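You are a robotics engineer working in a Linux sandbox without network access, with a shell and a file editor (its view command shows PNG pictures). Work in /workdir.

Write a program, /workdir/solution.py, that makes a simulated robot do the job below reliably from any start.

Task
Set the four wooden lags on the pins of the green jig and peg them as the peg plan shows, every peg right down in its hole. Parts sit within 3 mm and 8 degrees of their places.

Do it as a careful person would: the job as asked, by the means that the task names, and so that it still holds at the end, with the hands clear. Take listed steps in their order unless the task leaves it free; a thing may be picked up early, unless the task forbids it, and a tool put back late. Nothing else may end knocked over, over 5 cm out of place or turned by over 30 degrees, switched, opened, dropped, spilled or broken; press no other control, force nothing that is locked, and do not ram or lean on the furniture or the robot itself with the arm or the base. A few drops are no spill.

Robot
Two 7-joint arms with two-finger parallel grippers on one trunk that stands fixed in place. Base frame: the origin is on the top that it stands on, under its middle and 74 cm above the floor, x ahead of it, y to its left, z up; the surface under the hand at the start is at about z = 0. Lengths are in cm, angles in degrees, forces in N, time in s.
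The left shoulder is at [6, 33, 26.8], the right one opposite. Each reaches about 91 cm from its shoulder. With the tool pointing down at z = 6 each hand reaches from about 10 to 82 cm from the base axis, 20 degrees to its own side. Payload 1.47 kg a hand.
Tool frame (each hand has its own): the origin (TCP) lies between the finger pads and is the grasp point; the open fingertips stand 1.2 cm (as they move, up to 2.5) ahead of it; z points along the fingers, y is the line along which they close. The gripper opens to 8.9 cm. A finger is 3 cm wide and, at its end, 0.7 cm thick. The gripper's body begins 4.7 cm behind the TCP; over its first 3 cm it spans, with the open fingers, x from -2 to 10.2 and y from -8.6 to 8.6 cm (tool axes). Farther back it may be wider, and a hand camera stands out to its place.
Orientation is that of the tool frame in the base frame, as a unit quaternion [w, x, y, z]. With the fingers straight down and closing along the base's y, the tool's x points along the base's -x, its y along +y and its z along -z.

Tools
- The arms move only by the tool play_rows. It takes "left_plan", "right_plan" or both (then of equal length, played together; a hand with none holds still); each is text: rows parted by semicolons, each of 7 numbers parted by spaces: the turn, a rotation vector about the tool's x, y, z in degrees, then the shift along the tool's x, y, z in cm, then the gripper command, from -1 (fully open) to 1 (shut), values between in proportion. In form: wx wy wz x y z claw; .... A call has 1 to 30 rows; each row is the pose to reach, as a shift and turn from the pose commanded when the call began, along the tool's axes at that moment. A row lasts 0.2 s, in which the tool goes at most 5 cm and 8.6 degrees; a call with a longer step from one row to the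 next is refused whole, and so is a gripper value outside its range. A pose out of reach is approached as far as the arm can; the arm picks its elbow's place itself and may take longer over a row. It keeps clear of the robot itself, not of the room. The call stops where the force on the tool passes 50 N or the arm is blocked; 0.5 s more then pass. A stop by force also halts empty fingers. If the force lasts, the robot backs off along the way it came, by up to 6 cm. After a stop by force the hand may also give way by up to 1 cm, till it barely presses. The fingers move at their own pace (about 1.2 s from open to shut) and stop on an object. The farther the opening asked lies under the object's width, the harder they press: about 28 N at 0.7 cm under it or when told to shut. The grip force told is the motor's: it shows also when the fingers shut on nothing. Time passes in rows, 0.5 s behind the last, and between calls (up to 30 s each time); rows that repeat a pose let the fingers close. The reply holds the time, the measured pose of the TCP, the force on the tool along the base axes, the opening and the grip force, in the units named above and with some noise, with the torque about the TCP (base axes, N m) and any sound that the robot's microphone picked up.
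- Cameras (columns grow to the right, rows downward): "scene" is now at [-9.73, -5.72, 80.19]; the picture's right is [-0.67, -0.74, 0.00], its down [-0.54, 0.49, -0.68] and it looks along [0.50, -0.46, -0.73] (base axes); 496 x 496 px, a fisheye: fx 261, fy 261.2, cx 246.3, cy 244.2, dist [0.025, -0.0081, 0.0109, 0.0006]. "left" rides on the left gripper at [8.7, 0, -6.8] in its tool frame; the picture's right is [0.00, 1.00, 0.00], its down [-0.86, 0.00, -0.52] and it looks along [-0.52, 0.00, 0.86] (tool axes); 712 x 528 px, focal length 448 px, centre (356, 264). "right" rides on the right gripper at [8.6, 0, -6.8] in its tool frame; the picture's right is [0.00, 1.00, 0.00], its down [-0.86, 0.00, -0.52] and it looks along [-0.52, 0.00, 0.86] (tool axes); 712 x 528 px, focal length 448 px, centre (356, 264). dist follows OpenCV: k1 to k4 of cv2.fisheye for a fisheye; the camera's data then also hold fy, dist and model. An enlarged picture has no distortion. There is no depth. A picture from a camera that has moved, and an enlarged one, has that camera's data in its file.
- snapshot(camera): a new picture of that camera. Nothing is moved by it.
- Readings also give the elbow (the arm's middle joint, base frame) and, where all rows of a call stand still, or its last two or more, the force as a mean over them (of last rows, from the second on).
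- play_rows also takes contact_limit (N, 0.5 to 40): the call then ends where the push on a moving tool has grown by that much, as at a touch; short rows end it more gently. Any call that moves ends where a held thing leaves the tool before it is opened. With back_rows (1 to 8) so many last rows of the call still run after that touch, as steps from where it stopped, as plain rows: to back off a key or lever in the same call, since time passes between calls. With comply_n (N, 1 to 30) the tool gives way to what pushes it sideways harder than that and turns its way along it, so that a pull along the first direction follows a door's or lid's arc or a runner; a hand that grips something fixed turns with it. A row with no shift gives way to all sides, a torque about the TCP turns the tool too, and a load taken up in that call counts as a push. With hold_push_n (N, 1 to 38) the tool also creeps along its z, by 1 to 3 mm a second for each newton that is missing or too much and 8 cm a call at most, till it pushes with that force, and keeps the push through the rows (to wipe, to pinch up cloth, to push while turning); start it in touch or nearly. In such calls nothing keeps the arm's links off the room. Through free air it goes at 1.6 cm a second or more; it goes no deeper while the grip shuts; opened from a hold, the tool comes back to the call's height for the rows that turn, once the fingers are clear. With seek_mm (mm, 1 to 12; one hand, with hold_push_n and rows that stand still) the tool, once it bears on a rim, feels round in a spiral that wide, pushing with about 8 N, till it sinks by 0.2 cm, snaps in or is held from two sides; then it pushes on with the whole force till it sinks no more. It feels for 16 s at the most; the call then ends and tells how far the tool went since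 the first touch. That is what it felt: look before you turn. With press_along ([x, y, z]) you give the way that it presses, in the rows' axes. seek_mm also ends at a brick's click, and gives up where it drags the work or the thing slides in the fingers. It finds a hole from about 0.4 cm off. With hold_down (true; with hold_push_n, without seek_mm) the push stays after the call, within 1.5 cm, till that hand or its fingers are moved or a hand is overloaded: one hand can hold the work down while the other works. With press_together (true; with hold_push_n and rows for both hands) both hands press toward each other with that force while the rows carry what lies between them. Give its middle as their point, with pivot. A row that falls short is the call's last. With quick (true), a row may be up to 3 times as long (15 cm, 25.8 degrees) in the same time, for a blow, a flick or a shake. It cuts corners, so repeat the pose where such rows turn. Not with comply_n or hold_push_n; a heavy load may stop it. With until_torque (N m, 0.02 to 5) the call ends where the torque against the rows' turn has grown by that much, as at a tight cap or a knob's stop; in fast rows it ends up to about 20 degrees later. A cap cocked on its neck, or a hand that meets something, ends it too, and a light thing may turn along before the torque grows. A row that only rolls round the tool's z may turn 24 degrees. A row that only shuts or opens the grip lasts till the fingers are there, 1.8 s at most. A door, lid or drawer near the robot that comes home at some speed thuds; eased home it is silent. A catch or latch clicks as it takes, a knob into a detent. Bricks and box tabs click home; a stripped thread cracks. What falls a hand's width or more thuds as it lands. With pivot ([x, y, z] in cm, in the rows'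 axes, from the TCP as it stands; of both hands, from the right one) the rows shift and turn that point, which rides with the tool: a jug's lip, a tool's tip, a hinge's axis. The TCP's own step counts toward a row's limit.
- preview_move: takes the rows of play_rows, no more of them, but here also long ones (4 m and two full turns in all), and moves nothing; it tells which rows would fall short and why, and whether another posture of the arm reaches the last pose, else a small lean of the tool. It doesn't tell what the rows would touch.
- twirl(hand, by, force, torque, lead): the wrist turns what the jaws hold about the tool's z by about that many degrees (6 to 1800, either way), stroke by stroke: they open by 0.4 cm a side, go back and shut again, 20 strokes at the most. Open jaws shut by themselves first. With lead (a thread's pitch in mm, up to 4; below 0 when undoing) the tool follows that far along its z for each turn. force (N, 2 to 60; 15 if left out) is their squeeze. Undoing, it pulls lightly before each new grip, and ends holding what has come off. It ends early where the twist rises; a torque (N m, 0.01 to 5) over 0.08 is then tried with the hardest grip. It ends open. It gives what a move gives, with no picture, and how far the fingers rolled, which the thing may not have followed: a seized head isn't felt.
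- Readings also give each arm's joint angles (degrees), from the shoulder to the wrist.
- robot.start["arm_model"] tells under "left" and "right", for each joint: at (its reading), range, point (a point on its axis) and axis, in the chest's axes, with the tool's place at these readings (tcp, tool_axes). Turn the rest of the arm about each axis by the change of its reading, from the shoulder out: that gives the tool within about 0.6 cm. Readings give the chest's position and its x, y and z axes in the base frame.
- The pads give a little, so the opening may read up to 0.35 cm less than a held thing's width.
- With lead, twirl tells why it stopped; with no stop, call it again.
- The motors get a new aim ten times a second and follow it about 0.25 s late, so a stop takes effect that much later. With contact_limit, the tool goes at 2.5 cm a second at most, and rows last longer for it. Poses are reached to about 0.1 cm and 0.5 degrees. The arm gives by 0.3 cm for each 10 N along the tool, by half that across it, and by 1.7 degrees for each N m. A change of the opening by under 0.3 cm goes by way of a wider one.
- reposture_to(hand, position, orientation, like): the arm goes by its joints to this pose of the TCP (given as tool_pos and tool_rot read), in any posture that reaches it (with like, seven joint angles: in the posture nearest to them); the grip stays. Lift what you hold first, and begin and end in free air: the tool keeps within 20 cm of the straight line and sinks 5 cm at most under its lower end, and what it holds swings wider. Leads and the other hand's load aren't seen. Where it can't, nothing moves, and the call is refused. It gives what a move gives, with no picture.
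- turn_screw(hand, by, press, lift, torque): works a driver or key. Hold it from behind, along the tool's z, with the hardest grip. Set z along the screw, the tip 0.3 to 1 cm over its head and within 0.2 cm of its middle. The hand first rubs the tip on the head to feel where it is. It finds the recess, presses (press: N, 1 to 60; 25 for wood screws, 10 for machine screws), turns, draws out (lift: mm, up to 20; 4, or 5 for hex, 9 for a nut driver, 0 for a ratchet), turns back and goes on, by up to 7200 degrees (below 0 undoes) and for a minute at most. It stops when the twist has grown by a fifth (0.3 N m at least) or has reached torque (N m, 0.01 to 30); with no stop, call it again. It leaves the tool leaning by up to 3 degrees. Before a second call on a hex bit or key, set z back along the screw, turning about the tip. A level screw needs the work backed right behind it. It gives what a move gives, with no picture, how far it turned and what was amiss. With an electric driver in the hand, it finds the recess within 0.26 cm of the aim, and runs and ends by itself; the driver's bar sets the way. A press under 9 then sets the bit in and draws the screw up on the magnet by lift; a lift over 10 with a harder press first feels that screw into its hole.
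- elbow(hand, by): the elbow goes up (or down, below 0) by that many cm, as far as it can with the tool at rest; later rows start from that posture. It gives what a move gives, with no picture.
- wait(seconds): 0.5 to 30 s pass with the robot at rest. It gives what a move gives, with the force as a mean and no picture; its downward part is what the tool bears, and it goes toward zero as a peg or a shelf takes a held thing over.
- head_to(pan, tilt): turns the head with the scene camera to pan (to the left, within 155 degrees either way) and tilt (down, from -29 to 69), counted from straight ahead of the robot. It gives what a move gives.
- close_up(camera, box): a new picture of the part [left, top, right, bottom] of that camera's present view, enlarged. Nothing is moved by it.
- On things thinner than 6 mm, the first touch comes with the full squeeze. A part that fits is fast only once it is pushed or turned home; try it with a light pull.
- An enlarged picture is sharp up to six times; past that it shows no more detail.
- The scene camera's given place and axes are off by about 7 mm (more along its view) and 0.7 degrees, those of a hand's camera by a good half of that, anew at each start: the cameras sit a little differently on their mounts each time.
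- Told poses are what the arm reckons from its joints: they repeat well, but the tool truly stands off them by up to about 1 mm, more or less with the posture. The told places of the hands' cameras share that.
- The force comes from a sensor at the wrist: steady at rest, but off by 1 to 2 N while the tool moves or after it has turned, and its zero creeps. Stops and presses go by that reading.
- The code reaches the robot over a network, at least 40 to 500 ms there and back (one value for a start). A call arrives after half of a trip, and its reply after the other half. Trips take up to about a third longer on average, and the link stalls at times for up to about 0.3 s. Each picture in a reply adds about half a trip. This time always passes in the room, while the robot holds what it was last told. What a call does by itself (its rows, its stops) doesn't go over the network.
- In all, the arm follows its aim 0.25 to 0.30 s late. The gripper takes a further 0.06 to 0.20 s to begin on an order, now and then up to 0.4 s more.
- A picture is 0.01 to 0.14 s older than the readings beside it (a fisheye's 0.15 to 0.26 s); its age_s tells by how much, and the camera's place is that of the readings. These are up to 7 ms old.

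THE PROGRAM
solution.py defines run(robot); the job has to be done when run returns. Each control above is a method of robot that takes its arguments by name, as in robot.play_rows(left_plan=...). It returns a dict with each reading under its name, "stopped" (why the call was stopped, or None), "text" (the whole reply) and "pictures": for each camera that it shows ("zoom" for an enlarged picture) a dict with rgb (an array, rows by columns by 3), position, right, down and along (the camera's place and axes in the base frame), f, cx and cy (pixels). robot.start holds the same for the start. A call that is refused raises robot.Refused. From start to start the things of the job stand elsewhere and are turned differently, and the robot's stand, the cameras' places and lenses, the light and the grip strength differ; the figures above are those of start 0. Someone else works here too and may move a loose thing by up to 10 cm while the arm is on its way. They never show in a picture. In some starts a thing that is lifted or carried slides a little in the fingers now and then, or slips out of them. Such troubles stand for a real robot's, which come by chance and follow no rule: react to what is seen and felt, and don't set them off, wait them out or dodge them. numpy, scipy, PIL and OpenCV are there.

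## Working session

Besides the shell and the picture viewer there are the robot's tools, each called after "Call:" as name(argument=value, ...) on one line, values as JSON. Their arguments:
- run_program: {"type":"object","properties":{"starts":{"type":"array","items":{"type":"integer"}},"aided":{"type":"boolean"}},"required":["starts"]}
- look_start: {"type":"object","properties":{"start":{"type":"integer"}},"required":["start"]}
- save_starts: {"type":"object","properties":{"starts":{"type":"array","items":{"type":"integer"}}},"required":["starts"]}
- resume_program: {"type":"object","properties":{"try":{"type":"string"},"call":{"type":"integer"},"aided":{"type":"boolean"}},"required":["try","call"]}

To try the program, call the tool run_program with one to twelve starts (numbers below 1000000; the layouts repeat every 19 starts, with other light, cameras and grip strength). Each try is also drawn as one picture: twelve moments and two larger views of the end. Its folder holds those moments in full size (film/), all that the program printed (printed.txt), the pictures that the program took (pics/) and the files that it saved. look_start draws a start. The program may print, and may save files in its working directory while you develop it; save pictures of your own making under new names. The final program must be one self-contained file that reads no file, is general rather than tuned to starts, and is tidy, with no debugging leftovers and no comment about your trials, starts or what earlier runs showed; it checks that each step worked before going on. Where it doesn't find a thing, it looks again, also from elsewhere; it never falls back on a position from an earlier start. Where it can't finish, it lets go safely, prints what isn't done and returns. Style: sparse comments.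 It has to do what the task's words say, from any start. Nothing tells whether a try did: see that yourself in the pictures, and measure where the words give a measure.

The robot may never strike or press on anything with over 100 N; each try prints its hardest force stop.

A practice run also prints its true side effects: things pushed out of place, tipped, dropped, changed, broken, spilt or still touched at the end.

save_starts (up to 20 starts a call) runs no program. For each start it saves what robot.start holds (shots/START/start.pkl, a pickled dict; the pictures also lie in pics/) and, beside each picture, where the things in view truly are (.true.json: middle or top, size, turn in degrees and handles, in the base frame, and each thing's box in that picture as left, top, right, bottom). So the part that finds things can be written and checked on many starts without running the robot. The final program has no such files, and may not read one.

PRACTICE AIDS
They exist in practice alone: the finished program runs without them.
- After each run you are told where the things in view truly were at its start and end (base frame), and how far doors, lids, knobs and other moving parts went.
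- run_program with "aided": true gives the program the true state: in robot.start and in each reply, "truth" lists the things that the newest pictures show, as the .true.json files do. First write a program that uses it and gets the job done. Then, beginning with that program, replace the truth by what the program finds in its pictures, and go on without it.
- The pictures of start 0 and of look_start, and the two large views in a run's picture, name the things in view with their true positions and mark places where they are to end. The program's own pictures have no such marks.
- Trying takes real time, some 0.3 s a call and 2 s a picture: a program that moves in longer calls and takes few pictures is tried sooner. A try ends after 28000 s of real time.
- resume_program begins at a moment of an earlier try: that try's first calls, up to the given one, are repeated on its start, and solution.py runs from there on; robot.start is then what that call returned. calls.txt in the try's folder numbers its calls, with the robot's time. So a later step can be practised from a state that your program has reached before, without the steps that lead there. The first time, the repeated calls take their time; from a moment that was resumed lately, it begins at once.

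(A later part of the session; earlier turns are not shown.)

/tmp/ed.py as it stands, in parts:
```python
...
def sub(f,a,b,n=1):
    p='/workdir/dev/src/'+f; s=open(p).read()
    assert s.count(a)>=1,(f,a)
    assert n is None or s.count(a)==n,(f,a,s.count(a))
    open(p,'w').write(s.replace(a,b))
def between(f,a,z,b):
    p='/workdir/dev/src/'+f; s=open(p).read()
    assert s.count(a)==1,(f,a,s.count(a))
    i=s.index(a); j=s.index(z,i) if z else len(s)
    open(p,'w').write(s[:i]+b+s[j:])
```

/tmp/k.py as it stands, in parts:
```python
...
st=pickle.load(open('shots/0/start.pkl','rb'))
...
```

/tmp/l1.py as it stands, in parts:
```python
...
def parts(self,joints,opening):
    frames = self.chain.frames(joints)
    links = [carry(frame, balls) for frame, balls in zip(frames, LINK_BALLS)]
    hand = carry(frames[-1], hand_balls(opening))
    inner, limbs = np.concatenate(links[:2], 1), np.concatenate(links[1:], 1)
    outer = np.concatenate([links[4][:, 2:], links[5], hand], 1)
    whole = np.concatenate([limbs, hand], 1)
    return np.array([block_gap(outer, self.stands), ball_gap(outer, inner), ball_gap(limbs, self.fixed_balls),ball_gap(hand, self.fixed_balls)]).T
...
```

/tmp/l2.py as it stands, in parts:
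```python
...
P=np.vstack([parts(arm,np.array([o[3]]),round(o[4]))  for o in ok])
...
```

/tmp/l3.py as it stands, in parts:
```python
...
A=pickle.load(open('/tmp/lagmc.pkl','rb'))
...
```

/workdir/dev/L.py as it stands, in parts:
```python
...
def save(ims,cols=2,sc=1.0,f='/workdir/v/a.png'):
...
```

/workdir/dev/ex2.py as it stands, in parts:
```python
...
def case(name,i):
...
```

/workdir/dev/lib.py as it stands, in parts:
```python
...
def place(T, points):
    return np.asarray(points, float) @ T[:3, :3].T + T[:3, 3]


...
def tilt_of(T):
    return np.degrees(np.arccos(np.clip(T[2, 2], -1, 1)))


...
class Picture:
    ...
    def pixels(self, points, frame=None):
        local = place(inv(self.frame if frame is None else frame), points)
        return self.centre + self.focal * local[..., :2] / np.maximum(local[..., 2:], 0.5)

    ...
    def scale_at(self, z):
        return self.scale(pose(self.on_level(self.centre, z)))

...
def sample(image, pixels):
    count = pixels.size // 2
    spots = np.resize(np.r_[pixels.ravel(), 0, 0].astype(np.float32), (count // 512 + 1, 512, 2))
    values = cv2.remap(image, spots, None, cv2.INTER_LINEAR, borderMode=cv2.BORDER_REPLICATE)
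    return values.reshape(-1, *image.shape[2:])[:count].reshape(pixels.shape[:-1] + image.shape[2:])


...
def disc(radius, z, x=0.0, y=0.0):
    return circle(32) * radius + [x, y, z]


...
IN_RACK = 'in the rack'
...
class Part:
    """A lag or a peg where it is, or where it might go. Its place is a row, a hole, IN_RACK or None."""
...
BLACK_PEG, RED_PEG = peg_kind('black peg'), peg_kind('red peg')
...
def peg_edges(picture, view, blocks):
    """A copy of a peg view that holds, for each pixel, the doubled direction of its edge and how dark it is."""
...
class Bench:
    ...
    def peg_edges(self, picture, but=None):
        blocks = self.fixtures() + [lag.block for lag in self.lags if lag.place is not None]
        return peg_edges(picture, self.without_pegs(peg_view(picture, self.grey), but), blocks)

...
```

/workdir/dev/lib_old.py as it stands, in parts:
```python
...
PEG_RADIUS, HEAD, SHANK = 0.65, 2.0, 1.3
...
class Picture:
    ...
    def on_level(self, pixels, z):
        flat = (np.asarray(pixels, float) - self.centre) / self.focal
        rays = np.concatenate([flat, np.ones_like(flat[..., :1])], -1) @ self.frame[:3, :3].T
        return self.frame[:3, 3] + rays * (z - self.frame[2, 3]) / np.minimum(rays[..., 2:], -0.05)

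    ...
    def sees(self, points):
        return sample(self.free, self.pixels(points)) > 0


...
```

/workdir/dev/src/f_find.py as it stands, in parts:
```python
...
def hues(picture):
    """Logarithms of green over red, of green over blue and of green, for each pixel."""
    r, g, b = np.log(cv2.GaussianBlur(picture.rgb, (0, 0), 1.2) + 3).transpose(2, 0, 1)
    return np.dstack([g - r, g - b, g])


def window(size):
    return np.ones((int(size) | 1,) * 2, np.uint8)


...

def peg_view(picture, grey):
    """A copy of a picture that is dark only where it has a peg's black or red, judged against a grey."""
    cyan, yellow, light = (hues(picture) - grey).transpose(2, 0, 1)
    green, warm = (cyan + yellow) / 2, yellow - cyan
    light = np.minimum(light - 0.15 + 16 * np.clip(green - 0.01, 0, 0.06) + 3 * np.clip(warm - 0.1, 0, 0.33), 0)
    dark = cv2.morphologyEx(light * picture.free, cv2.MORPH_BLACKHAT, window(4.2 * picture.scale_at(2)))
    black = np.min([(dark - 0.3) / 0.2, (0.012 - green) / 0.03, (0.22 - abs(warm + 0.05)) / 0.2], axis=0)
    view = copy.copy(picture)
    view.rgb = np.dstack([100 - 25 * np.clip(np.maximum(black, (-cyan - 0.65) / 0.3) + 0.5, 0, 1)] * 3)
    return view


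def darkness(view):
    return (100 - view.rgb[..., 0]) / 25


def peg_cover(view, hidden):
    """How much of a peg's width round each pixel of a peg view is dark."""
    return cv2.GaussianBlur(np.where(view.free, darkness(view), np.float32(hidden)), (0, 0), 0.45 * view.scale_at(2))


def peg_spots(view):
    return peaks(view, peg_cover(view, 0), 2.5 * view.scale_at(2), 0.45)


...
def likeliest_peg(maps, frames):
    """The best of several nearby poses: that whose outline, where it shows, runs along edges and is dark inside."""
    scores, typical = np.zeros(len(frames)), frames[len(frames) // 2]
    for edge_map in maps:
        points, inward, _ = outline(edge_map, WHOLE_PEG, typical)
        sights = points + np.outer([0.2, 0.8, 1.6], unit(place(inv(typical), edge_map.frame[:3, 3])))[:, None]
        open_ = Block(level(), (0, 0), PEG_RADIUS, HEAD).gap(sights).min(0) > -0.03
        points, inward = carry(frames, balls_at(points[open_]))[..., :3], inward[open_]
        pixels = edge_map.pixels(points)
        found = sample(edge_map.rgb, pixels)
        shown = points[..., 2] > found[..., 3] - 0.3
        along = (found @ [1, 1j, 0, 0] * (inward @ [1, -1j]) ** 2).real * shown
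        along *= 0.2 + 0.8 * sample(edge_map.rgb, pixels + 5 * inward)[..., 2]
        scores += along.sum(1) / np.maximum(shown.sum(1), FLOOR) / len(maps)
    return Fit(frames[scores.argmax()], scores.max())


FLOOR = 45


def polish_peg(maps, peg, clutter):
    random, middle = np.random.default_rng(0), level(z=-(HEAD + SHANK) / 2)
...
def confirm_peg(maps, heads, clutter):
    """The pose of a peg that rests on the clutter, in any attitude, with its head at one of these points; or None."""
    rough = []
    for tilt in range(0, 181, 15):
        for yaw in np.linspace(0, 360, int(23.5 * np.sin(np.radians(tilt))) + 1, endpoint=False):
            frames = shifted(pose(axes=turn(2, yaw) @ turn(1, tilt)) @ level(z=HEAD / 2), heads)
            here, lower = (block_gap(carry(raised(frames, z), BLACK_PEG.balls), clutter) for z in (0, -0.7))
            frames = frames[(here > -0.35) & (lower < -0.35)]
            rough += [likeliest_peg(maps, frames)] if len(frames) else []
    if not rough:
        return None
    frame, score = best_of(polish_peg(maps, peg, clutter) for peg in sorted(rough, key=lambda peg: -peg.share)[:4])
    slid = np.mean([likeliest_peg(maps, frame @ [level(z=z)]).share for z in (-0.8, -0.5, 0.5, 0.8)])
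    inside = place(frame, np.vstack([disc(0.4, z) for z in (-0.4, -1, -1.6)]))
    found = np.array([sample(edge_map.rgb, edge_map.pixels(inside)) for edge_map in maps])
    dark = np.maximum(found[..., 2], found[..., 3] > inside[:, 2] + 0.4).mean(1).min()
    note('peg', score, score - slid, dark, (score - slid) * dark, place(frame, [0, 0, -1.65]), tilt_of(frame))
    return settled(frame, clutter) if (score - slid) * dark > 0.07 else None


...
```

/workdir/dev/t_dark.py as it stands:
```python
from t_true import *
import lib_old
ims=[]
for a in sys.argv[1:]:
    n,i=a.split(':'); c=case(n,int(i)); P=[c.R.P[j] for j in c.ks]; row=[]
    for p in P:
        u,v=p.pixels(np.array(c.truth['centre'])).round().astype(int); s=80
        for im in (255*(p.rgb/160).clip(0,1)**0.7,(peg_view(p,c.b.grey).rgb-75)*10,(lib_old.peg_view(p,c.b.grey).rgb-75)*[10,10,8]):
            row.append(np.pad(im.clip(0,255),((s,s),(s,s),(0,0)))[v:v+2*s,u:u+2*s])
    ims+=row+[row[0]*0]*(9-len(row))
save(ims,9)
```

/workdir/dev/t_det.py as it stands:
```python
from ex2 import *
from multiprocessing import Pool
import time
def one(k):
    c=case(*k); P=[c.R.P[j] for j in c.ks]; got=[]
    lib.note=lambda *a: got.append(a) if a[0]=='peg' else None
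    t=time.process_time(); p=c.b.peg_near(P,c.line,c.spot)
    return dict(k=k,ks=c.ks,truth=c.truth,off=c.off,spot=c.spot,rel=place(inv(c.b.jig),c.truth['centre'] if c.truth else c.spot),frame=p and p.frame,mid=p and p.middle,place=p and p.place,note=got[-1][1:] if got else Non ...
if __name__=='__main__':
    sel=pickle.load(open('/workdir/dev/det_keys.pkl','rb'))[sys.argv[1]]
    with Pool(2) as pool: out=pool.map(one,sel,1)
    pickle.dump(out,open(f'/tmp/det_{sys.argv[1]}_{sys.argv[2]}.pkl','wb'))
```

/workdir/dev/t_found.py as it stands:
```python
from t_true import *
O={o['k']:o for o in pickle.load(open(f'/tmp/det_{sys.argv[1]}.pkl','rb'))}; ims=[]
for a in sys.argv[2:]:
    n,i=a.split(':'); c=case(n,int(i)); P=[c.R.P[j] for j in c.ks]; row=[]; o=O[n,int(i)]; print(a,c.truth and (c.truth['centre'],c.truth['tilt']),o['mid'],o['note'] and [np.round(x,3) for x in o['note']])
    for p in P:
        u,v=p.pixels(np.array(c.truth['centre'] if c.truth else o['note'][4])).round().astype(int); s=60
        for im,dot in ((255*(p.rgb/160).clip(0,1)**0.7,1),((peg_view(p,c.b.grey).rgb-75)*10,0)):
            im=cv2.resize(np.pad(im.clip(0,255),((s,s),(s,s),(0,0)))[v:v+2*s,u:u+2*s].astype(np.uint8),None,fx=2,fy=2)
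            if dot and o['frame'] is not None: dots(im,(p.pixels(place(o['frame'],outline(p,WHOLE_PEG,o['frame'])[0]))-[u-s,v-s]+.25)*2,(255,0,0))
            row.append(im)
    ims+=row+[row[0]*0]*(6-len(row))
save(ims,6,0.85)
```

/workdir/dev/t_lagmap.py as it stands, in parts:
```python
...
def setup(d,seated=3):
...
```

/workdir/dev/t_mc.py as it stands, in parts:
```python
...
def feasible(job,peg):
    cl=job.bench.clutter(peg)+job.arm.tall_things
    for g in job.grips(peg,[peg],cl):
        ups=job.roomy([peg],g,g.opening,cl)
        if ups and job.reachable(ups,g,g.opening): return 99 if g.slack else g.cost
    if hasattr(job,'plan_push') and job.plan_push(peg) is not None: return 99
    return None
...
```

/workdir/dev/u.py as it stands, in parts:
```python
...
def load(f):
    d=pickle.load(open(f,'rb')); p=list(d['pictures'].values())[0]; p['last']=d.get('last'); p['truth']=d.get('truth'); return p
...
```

```bash
cd /workdir/dev && cat t_mc.py slips.py; python3 slips.py 2>&1 | tail -50
```

```text
from t_plan import *
def state(s,npegs=6):
    job=setup(s); b=job.bench
    b.parts=[p for p in b.parts if not p.is_lag]
    for r in range(4): b.parts.append(Part(LAG,b.socket(r),r))
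    play(job,npegs); return job
def feasible(job,peg):
    cl=job.bench.clutter(peg)+job.arm.tall_things
    for g in job.grips(peg,[peg],cl):
        ups=job.roomy([peg],g,g.opening,cl)
        if ups and job.reachable(ups,g,g.opening): return 99 if g.slack else g.cost
    if hasattr(job,'plan_push') and job.plan_push(peg) is not None: return 99
    return None
def mc(s):
    job=state(s); b=job.bench; rng=np.random.default_rng(s); out=[]; cl=b.clutter()
    while len(out)<220:
        x,y=rng.uniform(-15,15),rng.uniform(-31,16)
        for z in (0,PLATE_TOP,RACK_TOP,SEAT_TOP):
            f=b.jig@level(x,y,z,rng.uniform(0,360))@level(1.3)@LYING
            balls=carry(f,BLACK_PEG.balls)
            if block_gap(balls,cl+job.arm.stands)>-0.02 and block_gap(balls[1:2],cl)<0.02 and (z or block_gap(balls,cl[1:])<2.5):
                p=Part(BLACK_PEG,f); out.append((f,feasible(job,p))); break
    return [(k.frame,k.half,k.radius) for k in cl[1:]+job.arm.stands[:2]],out
def draw(cl,out):
    im=np.full((1000,640,3),255,np.uint8); y0=cl[0][0][1,3]+18
    px=lambda q:np.int32(np.c_[(q[:,0]-6)*19,(y0-q[:,1])*19])
    for f,h,r in cl:
        cv2.polylines(im,[px(place(f,disc(r,0) if r else slab(h,[0])[[0,1,3,2,0]]))],True,(0,0,0),1,cv2.LINE_AA)
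    for f,c in out:
        q=px(place(f,[[0,0,0],[0,0,-3.3]])); col=(255,0,0) if c is None else (0,170,0) if c<9 else (0,190,190) if c<11 else (0,0,255) if c<90 else (255,160,0)
        cv2.polylines(im,[q],False,col,2 if c is None else 1,cv2.LINE_AA); dots(im,q[:1],col,3)
    print(np.mean([c is None for _,c in out])); return im
if __name__=='__main__':
    with Pool(2) as P: save([draw(*r) for r in P.map(mc,[int(a) for a in sys.argv[1:]])])
import glob,os,pickle,re,sys
for d in sorted(glob.glob(f'/workdir/runs/{sys.argv[1]}*_start*')):
    if not os.path.exists(d+'/notes.txt') or not os.path.exists(d+'/log.pkl'): continue
    N=open(d+'/notes.txt').read()
    if 'INJECT' in N: continue
    L={e['n']:e for e in pickle.load(open(d+'/log.pkl','rb'))['log']}
    N=N.splitlines(); n=0
    for i,l in enumerate(N):
        if 'slipped' in l and l.startswith('['):
            c=int(re.search(r' c(\d+)',l)[1]); e=L.get(c); mv=[m for m in N[:i] if 'MOVE' in m][-1:]; st=[m for m in N[i:] if 'STOCK' in m][:1]
            print(d[14:],e and (e['name'],e['out']['right_tool_pos']),mv and re.sub(' +',' ',mv[0])[:75],'=>',st and re.sub(' +',' ',st[0])[15:110]); n+=1
Traceback (most recent call last):
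  File "/workdir/dev/slips.py", line 2, in <module>
    for d in sorted(glob.glob(f'/workdir/runs/{sys.argv[1]}*_start*')):
                                               ~~~~~~~~^^^
IndexError: list index out of range
```

```bash
cd /workdir/dev && python3 slips.py 0 2>&1 | grep -E "^0(18|2|3)" | grep peg | sed -E "s/\[[0-9]+s c[0-9]+ p[0-9]+\] MOVE//" | cut -c1-190; ls -d ../runs/0{18,21,22,26,27,30,33}_start*/notes.txt 2>/dev/null | wc -l
```

```text
018_start107 ('play_rows', [16.25, -68.72, 10.59])  black peg [ 17.03 -68.49 2.15] -> (3, 3) [ 29.24 -43.0 =>  STOCK 0 rack 2 undone 2
018_start109 ('reposture_to', [25.87, -36.73, 10.77])  black peg [ 17.03 -54.53 2.15] -> (2, 4) [ 25.2 -35.31 =>  STOCK 0 b[ 18.3 -53.5 3.5]t0 rack 4 undone 5
021_start113 ('reposture_to', [25.93, -52.97, 10.49])  black peg [ 24.89 -54.45 2.15] -> (1, 5) [ 20.82 -37.6 =>  STOCK 0 rack 8 undone 8
022_start126 ('play_rows', [24.46, -64.91, 10.59])  black peg [ 24.96 -64.48 2.15] -> (2, 2) [ 25.13 -40.6 =>  STOCK 1 rack 6 undone 7
022_start126 ('reposture_to', [26.09, -39.34, 10.61])  black peg [ 17. -64.49 2.15] -> (2, 2) [ 25.06 -40.73  => ] STOCK 1 b[ 30.6 -57.5 0.6]t90 rack 5 undone 7
022_start126 ('play_rows', [30.08, -57.65, 4.14])  black peg [ 29.74 -57.8 0.65] -> None [ 22.57 -10.74  => ] STOCK 1 b[ 32. -56.7 0.6]t90 rack 0 undone 2
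022_start126 ('play_rows', [31.83, -56.47, 4.85])  black peg [ 31.96 -56.73 0.63] -> None [ 22.57 -10.74 => ] STOCK 1 b[ 32. -57.2 0.6]t90 rack 0 undone 2
022_start129 ('reposture_to', [25.1, -44.69, 10.65])  black peg [ 13. -64.51 2.15] -> (2, 3) [ 25.08 -43.02 => ] STOCK 1 rack 4 undone 5
022_start130 ('reposture_to', [20.91, -40.03, 10.61])  black peg [ 16.99 -60.59 2.15] -> (1, 1) [ 20.9 -38.38 =>  STOCK 0 b[ 21.6 -57.4 0.6]t90 rack 10 undone 11
022_start130 ('play_rows', [21.59, -57.34, 5.42])  black peg [ 21.5 -57.06 0.63] -> None [ 29.43 -20.43  => ] STOCK 0 b[ 21. -57.5 0.6]t90 rack 0 undone 1
029_start146 ('play_rows', [17.49, -58.07, 10.6])  black peg [ 17.25 -58.37 2.15] -> (3, 5) [ 29.25 -37 => 3] STOCK 0 rack 3 undone 3
030_start147 ('reposture_to', [28.39, -46.5, 10.21])  black peg [ 24.99 -54.51 2.15] -> (2, 3) [ 25.15 -32.9 =>  STOCK 0 b[ 28.1 -53.9 2.4]t90 rack 5 undone 6
033_start161 ('play_rows', [21.15, -57.89, 10.61])  black peg [ 20.97 -58.56 2.15] -> (3, 3) [ 29.29 -32.9 => ] STOCK 0 b[ 21.2 -55.8 2.4]t90 rack 2 undone 3
033_start167 ('reposture_to', [24.64, -47.11, 10.63])  black peg [ 13.04 -64.49 2.15] -> (2, 3) [ 25.1 -43.05 =>  STOCK 0 b[ 5.4 -64.8 0.6]t90 rack 4 undone 5
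61
```

```bash
cd /workdir/dev && cat t_plan.py; cat > t_land.py <<'E'
from ex2 import *
import t_lagmap
from t_mc import feasible
from multiprocessing import Pool
_J={}
def one(o):
    name=o['k'][0]
    if name not in _J: _J[name]=t_lagmap.setup(name,0)
    job=_J[name]; c=case(*o['k']); b=job.bench; b.rack=c.b.rack
    b.parts=[p for p in c.b.parts if p.place is not None and p.place!=IN_RACK]
    p=Part(BLACK_PEG,o['frame']); b.parts.append(p)
    return feasible(job,p)
if __name__=='__main__':
    G={}
    for o in pickle.load(open('/tmp/det_pos_d.pkl','rb')):
        t=o['truth']
        if o['frame'] is not None and o['place'] is None and norm(o['mid']-t['centre'])<0.6: G.setdefault((o['k'][0],tuple(np.round(np.array(t['centre'])/0.6))),o)
    O=list(G.values())
    with Pool(2) as P: R=P.map(one,O,4)
    for o,r in zip(O,R):
        if r is None: print(o['k'],o['rel'],o['mid'],round(tilt_of(o['frame'])),o['frame'][:2,2])
    print(len(O),sum(r is None for r in R),sum(r==99 for r in R))
E
```

```text
import os; os.environ['OMP_NUM_THREADS']=os.environ['OPENBLAS_NUM_THREADS']='1'
import sys,glob,re,time; sys.path.insert(0,'dev')
from L import *
from multiprocessing import Pool
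RUNS={0:'010',1:'010',**{k:'012' for k in range(2,12)},12:'013',13:'013',14:'013',16:'013',15:'014',17:'014',18:'014'}
def setup(s):
    f=f'/tmp/bench{s}.pkl'
    R=load_run(f'{RUNS[s]}_start{s}',corr=False)
    job=Job(R.arm.robot); job.eye=job.bench.eye=R.eye; b=job.bench; arm=job.arm
    arm.robot.play_rows=lambda **k: R.log[0]['out']; arm.park_left()
    it=iter(range(1,R.n+1)); R.eye.look=lambda *a,**k: R.P[next(it)]
    pics=b.get_bearings()
    for p in pics[::-1]:
        for g in lags_by_holes(p):
            if lies_flat(g) and not any(same_lag(p,l,g) for l in b.lags): b.parts.append(g)
    for k,fr in enumerate(b.rack_sockets()):
        if k not in (12,14): b.parts.append(Part(RED_PEG if k==13 else BLACK_PEG,fr,IN_RACK))
    return job
def play(job,n=24):
    b=job.bench; out=''
    for _ in range(n):
        t0=time.process_time(); m=job.next_move(); dt=time.process_time()-t0
        if m is None: break
        out+=f" {str(m.down.part.place).replace(' ','')}:{m.cost:.0f}g{m.grip.cost:.0f}"+(f'[{dt:.0f}s]' if dt>1.5 else '')
        b.parts.remove(m.up.part); b.parts.append(Part(m.up.part.kind if m.up.part.kind is not LAG_ON_EDGE else LAG,m.down.part.frame if m.up.part.kind is not LAG_ON_EDGE else levelled(m.down.part.frame,1.4),m.down.part.place))
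    return out+f' undone {b.undone()}'
def one(s):
    job=setup(s); return f'{s} jy{job.bench.jig[1,3]:.0f} lags{len(job.bench.lags)}'+play(job)
if __name__=='__main__':
    with Pool(2) as P:
        for s in P.imap(one,[int(a) for a in sys.argv[1:]] or range(19)): print(s,flush=True)
```

```bash
cd /workdir/dev && cat /tmp/bash_jobs.1000/a4bb1971595a/stdout; timeout 560 python3 t_land.py
```

```text
016 1 55 p297 [-0.2 10.5  2. ] None 0.16 0.08 0.66 0.056 [ 22.9 -24.2   2.2]
016 1 64 p334 [-10.3 -33.8   0.6] None 0.14 0.06 0.96 0.061 [ 11.6 -68.5   0.5]
016 1 79 p409 [-10.5 -33.8   0.6] None 0.13 0.06 0.95 0.059 [ 11.6 -68.4   0.3]
017 2 0 p50 [ 0.  -4.6  1.8] [ 23.  -33.2   1.8] 0.16 0.04 0.84 0.035 [ 23.2 -33.3   1.7]
017 2 1 p61 [ 0.  -4.6  1.8] [ 22.9 -33.4   1.8] 0.22 0.15 0.97 0.143 [ 22.9 -33.4   1.8]
017 2 2 p74 [12.1 15.6  0.6] [ 35.  -12.1   0.6] 0.32 0.22 0.98 0.218 [ 35.  -12.1   0.6]
017 2 3 p105 [ 2.8 -3.7  3.6] [ 25.9 -31.8   3.6] 0.24 0.17 0.98 0.164 [ 25.8 -31.8   3.6]
017 2 4 p114 [ 7.5 23.1  0.6] [30.5 -5.5  0.6] 0.31 0.21 0.97 0.207 [30.5 -5.5  0.6]
019 15 24 p151 [-4.  10.5  2. ] None 0.16 0.09 0.60 0.052 [ 18.8 -34.2   2.2]
019 16 22 p141 [-10.7 -32.7   0.6] [ 11.4 -75.9   0.6] 0.14 0.12 0.63 0.074 [ 11.4 -75.9   0.4]
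034 1002 0 p12 [-11.  -34.9   0.6] [ 12.8 -67.8   0.6] 0.11 0.13 0.76 0.100 [ 12.8 -67.8   0.4]
034 1002 9 p120 [-11.1 -33.8   0.6] None 0.12 0.10 0.70 0.068 [ 11.5 -65.9   0.4]
034 1008 28 p152 [-11.1 -33.8   0.6] [ 11.4 -65.9   0.6] 0.14 0.12 0.83 0.100 [ 11.4 -65.9   0.4]
034 1008 56 p254 [-10.4 -33.4   0.6] [ 11.4 -65.9   0.6] 0.14 0.11 0.78 0.087 [ 11.4 -65.9   0.4]
034 1008 99 p428 [-11.1 -33.7   0.6] [ 11.5 -65.9   0.6] 0.15 0.13 0.81 0.106 [ 11.5 -65.9   0.4]
304 of 314 groups 0 never 0 mean time 5.1
16 2 [ 0.7 -7.2  3.7] t121 16W92
19 15 [  4.5 -14.2   0.7] t90 4+151 6+158 13-19 15-40
19 15 [  5.1 -14.    1.9] t69 9W114 25+169
19 16 [  1.3 -13.9   0.7] t90 4+167 7+172 9-26 12-54
19 16 [  5.4 -14.    0.6] t90 30W140 36+158 41+143
19 16 [  2.8 -14.6   0.9] t68 38+129 42-57 44-36
20 3 [  1.9 -14.5   0.7] t90 1W178 3+151 5+136 7+142
34 1004 [ 4.3 -6.3  1.9] t90 2W64 4+146 8+104 12+106
34 1008 [-0.  -5.8  2.9] t0 0r52 35+140 91+139 134+146
34 1009 [ 4.4 -4.9  1.9] t90 0-51 1+152
276 of 289 groups 149 never 1 mean time 4.8
('016_start1', 0) [-4.126 -6.899  1.9  ] [ 18.883 -39.899   1.774] 90 [-0.057 -0.998]
('016_start1', 1) [-4.327 -6.8    1.9  ] [ 18.695 -39.86    1.776] 90 [-0.053 -0.999]
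('016_start2', 0) [-4.187 -3.363  1.9  ] [ 18.738 -31.47    1.762] 90 [ 0.062 -0.998]
('034_start1001', 5) [-0.132 -2.332  1.9  ] [ 23.032 -35.218   1.78 ] 90 [-0.001  1.   ]
('034_start1002', 5) [11.404 -7.822  0.7  ] [ 34.563 -40.737   0.639] 90 [0.103 0.995]
('034_start1004', 14) [ 4.157 -7.184  1.9  ] [ 26.992 -49.942   1.793] 90 [0.051 0.999]
('034_start1009', 3) [-4.062 -0.83   1.9  ] [ 18.783 -28.897   1.774] 90 [ 0.047 -0.999]
148 7 55
```

```bash
cd /workdir/dev && python3 - <<'E'
import pickle,numpy as np
np.set_printoptions(precision=3,suppress=True,linewidth=170)
P=[o for o in pickle.load(open('/tmp/det_pos_d.pkl','rb')) if o['note'] and np.linalg.norm(o['note'][4]-o['truth']['centre'])<0.6]
for o in sorted(P,key=lambda o:o['note'][0])[:22]: print(o['k'],o['rel'].round(1),np.array(o['note'][:4]))
print(len(P),np.percentile([o['note'][:4] for o in P],[2,5,10,50],axis=0))
N=[o for o in pickle.load(open('/tmp/det_neg_d.pkl','rb')) if o['note'] and o['k'][0]!='017_start2']
for o in sorted(N,key=lambda o:-o['note'][0]*o['note'][3])[:14]: print(o['k'],o['rel'].round(1),np.array(o['note'][:4]))
E
python3 t_found.py neg_d 034_start1002:0 034_start1008:99 019_start16:22 >/dev/null
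```

```text
('016_start1', 26) [  4.3 -10.3   2.2] [0.148 0.118 0.956 0.113]
('023_start1', 7) [ -4.9 -13.5   0.7] [0.157 0.105 0.975 0.103]
('019_start15', 57) [ -0.6 -14.6   0.6] [0.17  0.094 0.968 0.091]
('017_start1', 0) [  2.9 -14.1   0.7] [0.175 0.11  0.954 0.105]
('016_start1', 17) [  4.3 -10.3   2.2] [0.176 0.107 0.951 0.102]
('019_start17', 12) [ -5.8 -14.8   0.7] [0.18  0.111 0.973 0.108]
('034_start1004', 16) [ 4.2 -7.2  1.9] [0.18  0.119 0.87  0.104]
('023_start1', 14) [ -0.1 -14.1   0.7] [0.184 0.099 0.899 0.089]
('017_start1', 1) [  2.9 -14.1   0.7] [0.185 0.117 0.943 0.11 ]
('019_start16', 33) [  1.8 -13.2   0.6] [0.185 0.178 0.926 0.165]
('023_start1', 6) [ -2.5 -13.4   0.6] [0.187 0.113 0.952 0.108]
('023_start1', 23) [ -0.7 -13.4   0.6] [0.187 0.12  0.914 0.109]
('016_start1', 71) [  4.3 -10.3   2.2] [0.188 0.147 0.955 0.14 ]
('023_start1', 11) [ -0.1 -14.1   0.6] [0.189 0.11  0.948 0.104]
('019_start15', 83) [ -0.9 -14.7   0.6] [0.19  0.133 0.981 0.131]
('034_start1004', 14) [ 4.2 -7.2  1.9] [0.191 0.136 0.884 0.12 ]
('023_start1', 0) [ -6.  -14.5   0.7] [0.194 0.132 0.947 0.125]
('019_start15', 29) [  2.5 -13.1   1.9] [0.198 0.163 0.95  0.155]
('019_start16', 41) [  5.4 -14.    0.6] [0.198 0.145 0.983 0.143]
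('019_start17', 14) [  6.7 -14.2   1.7] [0.199 0.115 0.908 0.104]
('019_start16', 36) [  5.4 -14.    0.6] [0.202 0.16  0.991 0.158]
('034_start1004', 8) [ 4.3 -6.3  1.8] [0.202 0.118 0.884 0.104]
276 [[0.18  0.108 0.629 0.095]
 [0.19  0.115 0.735 0.104]
 [0.208 0.126 0.823 0.114]
 [0.277 0.185 0.963 0.173]]
('034_start1008', 99) [-11.1 -33.7   0.6] [0.152 0.13  0.814 0.106]
('034_start1008', 28) [-11.1 -33.8   0.6] [0.141 0.121 0.828 0.1  ]
('034_start1008', 56) [-10.4 -33.4   0.6] [0.139 0.111 0.784 0.087]
('034_start1002', 0) [-11.  -34.9   0.6] [0.111 0.132 0.76  0.1  ]
('019_start16', 22) [-10.7 -32.7   0.6] [0.145 0.117 0.631 0.074]
('016_start1', 55) [-0.2 10.5  2. ] [0.156 0.085 0.665 0.056]
('016_start1', 64) [-10.3 -33.8   0.6] [0.141 0.064 0.959 0.061]
('019_start15', 24) [-4.  10.5  2. ] [0.162 0.086 0.605 0.052]
('034_start1002', 9) [-11.1 -33.8   0.6] [0.117 0.097 0.702 0.068]
('019_start15', 41) [ 0.1 10.5  2. ] [0.16  0.066 0.737 0.048]
('016_start1', 79) [-10.5 -33.8   0.6] [0.128 0.062 0.949 0.059]
('016_start1', 57) [-4.4 10.6  2.2] [0.15  0.097 0.496 0.048]
('016_start1', 56) [ 4.1 10.5  2. ] [0.14  0.089 0.548 0.049]
('019_start17', 36) [ 4.3 10.6  2.2] [0.153 0.075 0.564 0.042]
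```

View /workdir/v/a.png

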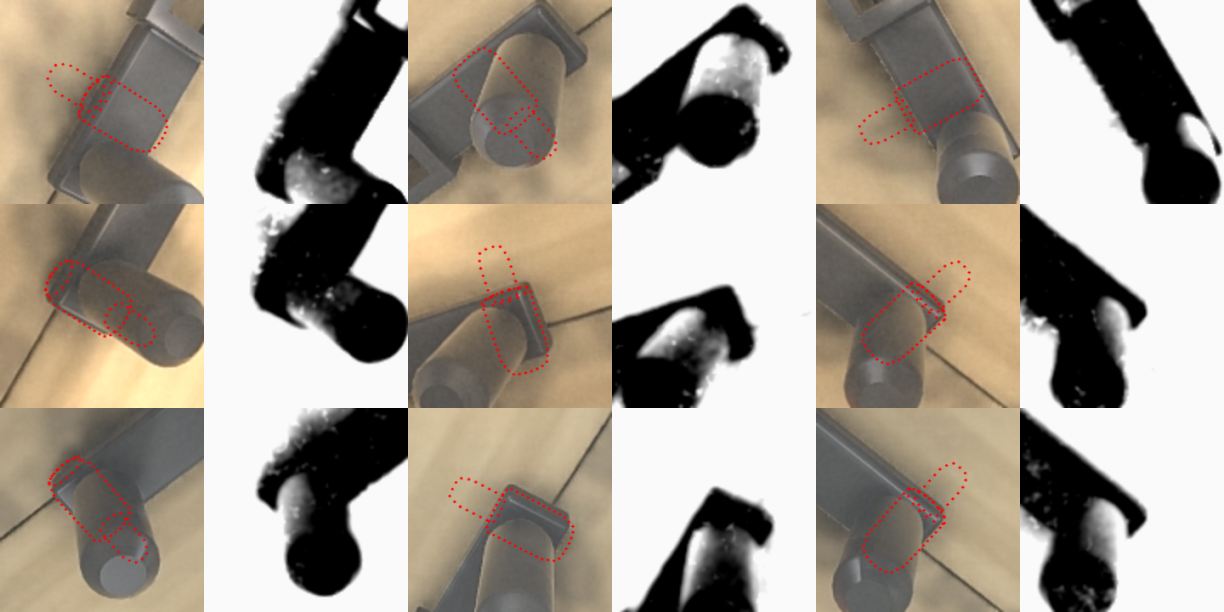

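```bash
cd /workdir/dev && cat > t_shank.py <<'E'
from ex2 import *
from multiprocessing import Pool
def one(o):
    c=case(*o['k']); maps=[c.b.peg_edges(c.R.P[j]) for j in c.ks]; out=[]
    for pts in (np.vstack([disc(0.4, z) for z in (-0.4, -1, -1.6)]),np.vstack([disc(0.2, z) for z in (-2.5,-3)])):
        inside=place(o['frame'],pts); found = np.array([sample(m.rgb, m.pixels(inside)) for m in maps])
        out.append(np.maximum(found[..., 2], found[..., 3] > inside[:, 2] + 0.4).mean(1))
    return out
P=[o for o in pickle.load(open('/tmp/det_pos_d.pkl','rb')) if o['note'] and o['note'][3]>0.07 and np.linalg.norm(o['note'][4]-o['truth']['centre'])<0.6]
N=[o for o in pickle.load(open('/tmp/det_neg_d.pkl','rb')) if o['note'] and o['note'][3]>0.07 and o['k'][0]!='017_start2']
with Pool(2) as p: A=p.map(one,P); B=p.map(one,N)
f=lambda o,a:o['note'][0]*o['note'][1]*(0.6*a[0]+0.4*a[1]).min()
for o,a in sorted(zip(P,A),key=lambda x:f(*x))[:14]+list(zip(N,B)): print(o['k'],o['rel'].round(1),np.array(o['note'][:4]),a[0].round(2),a[1].round(2),'%.4f'%f(o,a))
E
python3 t_shank.py
```

```text
('019_start15', 57) [ -0.6 -14.6   0.6] [0.17  0.094 0.968 0.091] [0.99 0.98 0.99] [0.77 0.93 0.98] 0.0145
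('023_start1', 7) [ -4.9 -13.5   0.7] [0.157 0.105 0.975 0.103] [0.99 0.98 0.97] [0.98 1.   0.99] 0.0162
('016_start1', 26) [  4.3 -10.3   2.2] [0.148 0.118 0.956 0.113] [0.97 0.93 0.97] [0.92 0.99 1.  ] 0.0166
('023_start1', 14) [ -0.1 -14.1   0.7] [0.184 0.099 0.899 0.089] [0.97 0.98 0.9 ] [0.97 1.   0.96] 0.0168
('016_start1', 0) [-4.1 -6.9  1.9] [0.251 0.173 0.577 0.1  ] [0.58 0.92 0.64] [0.13 0.7  0.22] 0.0173
('017_start1', 7) [ 4.1 -6.8  2.9] [0.23  0.095 0.868 0.083] [0.87 0.89 0.98] [0.69 0.91 0.95] 0.0175
('016_start1', 17) [  4.3 -10.3   2.2] [0.176 0.107 0.951 0.102] [0.99 0.97 0.99] [0.92 0.99 0.99] 0.0182
('017_start1', 0) [  2.9 -14.1   0.7] [0.175 0.11  0.954 0.105] [0.95 0.97 0.98] [0.99 0.99 0.94] 0.0186
('034_start1004', 16) [ 4.2 -7.2  1.9] [0.18  0.119 0.87  0.104] [0.82 0.86 0.86] [0.95 0.89 0.93] 0.0188
('019_start17', 12) [ -5.8 -14.8   0.7] [0.18  0.111 0.973 0.108] [0.98 0.99 0.97] [0.97 0.9  0.94] 0.0192
('023_start1', 11) [ -0.1 -14.1   0.6] [0.189 0.11  0.948 0.104] [0.97 1.   0.94] [0.98 0.98 0.93] 0.0195
('019_start17', 14) [  6.7 -14.2   1.7] [0.199 0.115 0.908 0.104] [0.91 0.94 0.99] [0.79 0.9  0.91] 0.0197
('023_start0', 14) [  2.6 -14.8   1.6] [0.228 0.123 0.659 0.081] [0.6  0.69 0.86] [0.87 0.88 1.  ] 0.0198
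('019_start16', 2) [  1.3 -13.5   0.7] [0.212 0.114 0.828 0.094] [0.95 0.85 0.93] [0.88 0.8  0.97] 0.0199
('019_start16', 22) [-10.7 -32.7   0.6] [0.145 0.117 0.631 0.074] [0.75 0.88 0.61] [1.   0.   0.01] 0.0063
('034_start1002', 0) [-11.  -34.9   0.6] [0.111 0.132 0.76  0.1  ] [1.  0.8 1. ] [0.02 0.99 0.  ] 0.0088
('034_start1008', 28) [-11.1 -33.8   0.6] [0.141 0.121 0.828 0.1  ] [0.83 0.89 0.81] [1. 0. 0.] 0.0084
('034_start1008', 56) [-10.4 -33.4   0.6] [0.139 0.111 0.784 0.087] [0.87 0.84 0.75] [0.91 0.   0.  ] 0.0070
('034_start1008', 99) [-11.1 -33.7   0.6] [0.152 0.13  0.814 0.106] [0.88 0.87 0.8 ] [0.95 0.   0.  ] 0.0095
```

```bash
cd /workdir/dev && python3 - <<'E'
from ed import *
sub('f_find.py','''FLOOR = 45


''','')
sub('f_find.py','np.maximum(shown.sum(1), FLOOR)','np.maximum(shown.sum(1), 45)')
sub('f_find.py','open_ = Block','exposed = Block')
sub('f_find.py','points[open_]))[..., :3], inward[open_]','points[exposed]))[..., :3], inward[exposed]')
sub('f_find.py','np.vstack([disc(0.4, z) for z in (-0.4, -1, -1.6)]))','np.vstack([disc(0.4 if z > -HEAD else 0.2, z) for z in (-0.4, -1, -1.6, -2.5, -3)]))')
sub('f_find.py','if (score - slid) * dark > 0.07 else None','if score * (score - slid) * dark > 0.012 else None')
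sub('f_find.py',"dark, (score - slid) * dark, place","dark, 6 * score * (score - slid) * dark, place")
E
python3 build.py final; sed -n '/^def peg_view/,/^def settled/p' src/f_find.py | grep -n "" | awk 'length>124'
cat > t_spots.py <<'E'
from ex2 import *
import lib_old
from multiprocessing import Pool
new=lib.peg_view
def one(k):
    c=case(*k); R=c.R; used={j for st in R.ex for j in st['pics']}; out=[]
    for view in (lib_old.peg_view,new):
        lib.peg_view=view; best=0; n=0
        for j in [j for j in range(max(c.ks[0]-5,1),c.ks[0]) if j not in used]:
            p=R.P[j]; v=c.b.peg_view(p); S=peg_spots(v); cov=peg_cover(v,0); n+=len(S)
            for s in S:
                if norm(p.on_level(s,c.truth['centre'][2])-c.truth['centre'])<1.6: best=max(best,cov[s[1],s[0]])
        out+=[best,n]
    return out
G={}
for o in pickle.load(open('/tmp/det_pos_d.pkl','rb')):
    G.setdefault((o['k'][0],tuple(np.round(np.array(o['truth']['centre'])/0.6))),o)
O=list(G.values())
with Pool(2) as p: A=np.array(p.map(one,[o['k'] for o in O]))
for o,a in zip(O,A):
    if (a[0]>0)!=(a[2]>0) or 0<a[2]<0.6: print(o['k'],o['rel'].round(1),o['truth']['name'][0],a.round(2))
print((A[:,0]>0).sum(),(A[:,2]>0).sum(),A.mean(0))
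E
python3 t_spots.py
```

```text
1901 lines
113:    note('peg', score, score - slid, dark, 6 * score * (score - slid) * dark, place(frame, [0, 0, -1.65]), tilt_of(frame))
('016_start2', 16) [ 0.7 -7.2  3.7] b [ 0.7  30.    0.59 23.  ]
('019_start16', 17) [  1.8 -13.2   0.6] b [ 0.   31.    0.85 22.  ]
('019_start16', 30) [  5.4 -14.    0.6] b [ 0.89 30.    0.   22.  ]
('019_start17', 0) [-20.2 -25.3   1.7] b [ 0.61 10.    0.   10.  ]
('034_start1000', 1) [ 5.3 26.7  0.6] b [ 0.62 23.    0.   18.  ]
('034_start1001', 7) [ 9.9 34.4  0.6] b [ 0.63 17.    0.59 15.  ]
('034_start1005', 1) [-20.2 -25.2   1.7] b [ 0.66 19.    0.52 13.  ]
('034_start1005', 6) [-0.4 22.2  0.6] b [ 0.53 18.    0.   10.  ]
('034_start1007', 2) [ 8.  22.2  0.7] r [ 0.96 19.    0.   20.  ]
108 104 [ 0.635 37.537  0.582 16.148]
```

```bash
cd /workdir/dev && cat > t_spots2.py <<'E'
from ex2 import *
import lib_old
ims=[]
for a in sys.argv[1:]:
    n,i=a.split(':'); c=case(n,int(i)); R=c.R; used={j for st in R.ex for j in st['pics']}; row=[]
    for j in [j for j in range(max(c.ks[0]-5,1),c.ks[0]) if j not in used]:
        p=R.P[j]
        if not p.sees(np.array([c.truth['centre']]))[0] or len(row)>=9: continue
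        u,v=p.pixels(np.array(c.truth['centre'])).round().astype(int); s=40
        print(a,j,peg_cover(peg_view(p,c.b.grey),0)[v-12:v+12,u-12:u+12].max(initial=0).round(2),peg_cover(lib_old.peg_view(p,c.b.grey),0)[v-12:v+12,u-12:u+12].max(initial=0).round(2))
        for im in (p.rgb,(peg_view(p,c.b.grey).rgb-75)*10,(lib_old.peg_view(p,c.b.grey).rgb-75)*[10,10,8]):
            row.append(cv2.resize(np.pad(im.clip(0,255),((s,s),(s,s),(0,0)))[v:v+2*s,u:u+2*s],None,fx=2,fy=2))
    ims+=row+[row[0]*0]*(9-len(row))
save(ims,9)
E
python3 t_spots2.py 034_start1007:2 034_start1000:1 019_start17:0 034_start1005:6 034_start1005:1
```

```text
034_start1007:2 92 0.33 0.95
034_start1000:1 54 0.44 0.52
019_start17:0 8 0.41 0.61
034_start1005:6 77 0.42 0.44
034_start1005:1 8 0.52 0.66
```

View /workdir/v/a.png

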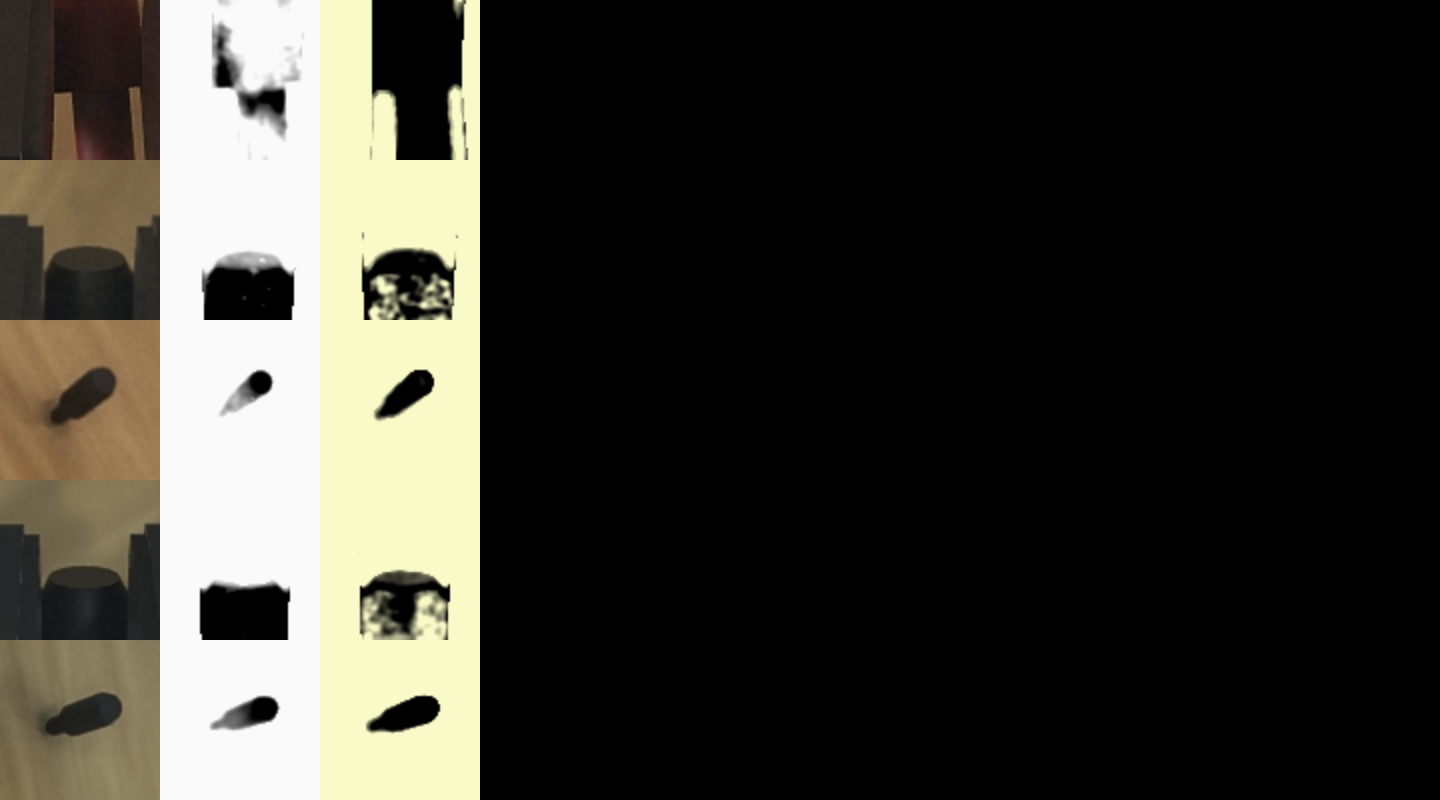

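```bash
cd /workdir/dev && python3 - <<'E'
from ed import *
between('f_find.py','def peg_view(picture, grey):','def darkness(view):','''def peg_view(picture, grey):
    """A copy of a picture that is dark only where it has a peg's black or red, judged against a grey."""
    cyan, yellow, light = (hues(picture) - grey).transpose(2, 0, 1)
    green, around = np.minimum(cyan, (cyan + yellow) / 2), window(4.2 * picture.scale_at(2))
    light = np.minimum(light - 0.15 + 12 * np.clip(green, 0, 0.08) + 5 * np.clip(yellow - 0.07, 0, 0.2), 0)
    dark = cv2.morphologyEx(light * picture.free, cv2.MORPH_BLACKHAT, around)
    mirrored_wood = np.clip(0.6 * cv2.morphologyEx(yellow, cv2.MORPH_CLOSE, around), 0.085, 0.18)
    black = np.min([(dark - 0.3) / 0.2, (0.012 - green) / 0.03, (mirrored_wood - yellow) / 0.1, (yellow + 0.25) / 0.1], 0)
    view = copy.copy(picture)
    view.rgb = np.dstack([100 - 25 * np.clip(np.maximum(black, (-cyan - 0.65) / 0.3) + 0.5, 0, 1)] * 3)
    return view


''')
sub('f_find.py','mirrored_wood','mirrored',2)
E
python3 build.py final; python3 t_spots.py;  python3 t_dark.py 034_start1008:16 034_start1008:0 034_start1003:1 017_start7:6 019_start17:0 034_start1007:2
```

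```text
1902 lines
('019_start16', 17) [  1.8 -13.2   0.6] b [ 0.   31.    0.87 31.  ]
('019_start16', 30) [  5.4 -14.    0.6] b [ 0.89 30.    0.   31.  ]
('034_start1000', 1) [ 5.3 26.7  0.6] b [ 0.62 23.    0.   25.  ]
('034_start1005', 6) [-0.4 22.2  0.6] b [ 0.53 18.    0.   11.  ]
108 106 [ 0.635 37.537  0.63  20.027]
```

View /workdir/v/a.png

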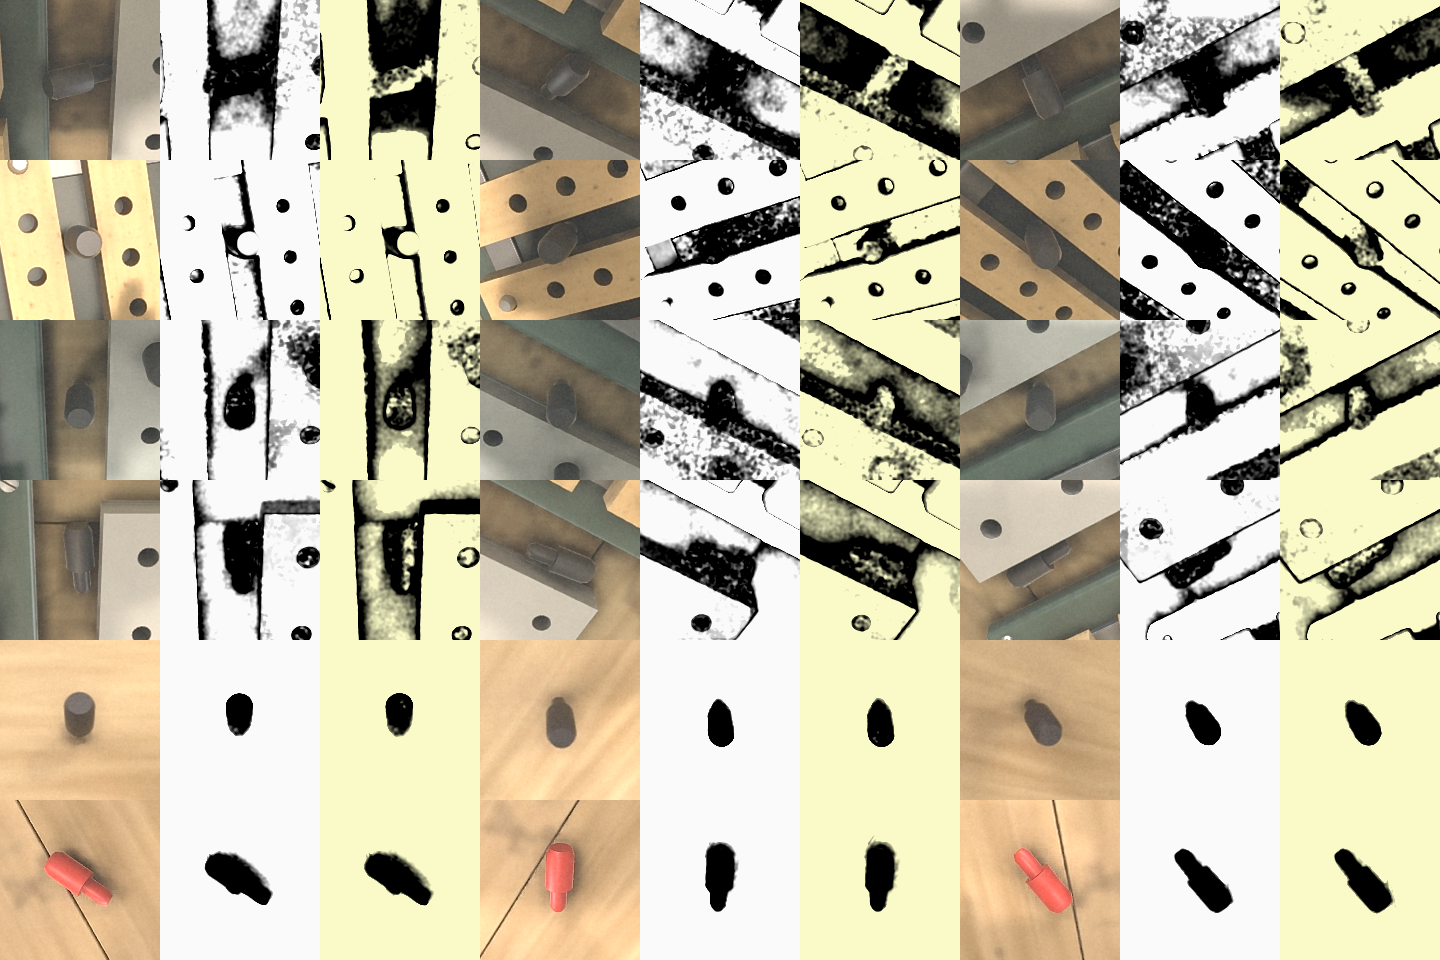

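```bash
cd /workdir/dev && python3 t_det.py neg e && python3 t_detshow.py neg e 0.05 | grep -v "^017 2" && python3 t_det.py pos e && python3 t_detshow.py pos e 0
```

```text
Still running in the background as job /tmp/bash_jobs.1000/d56292cb36be (pid 14222).
```

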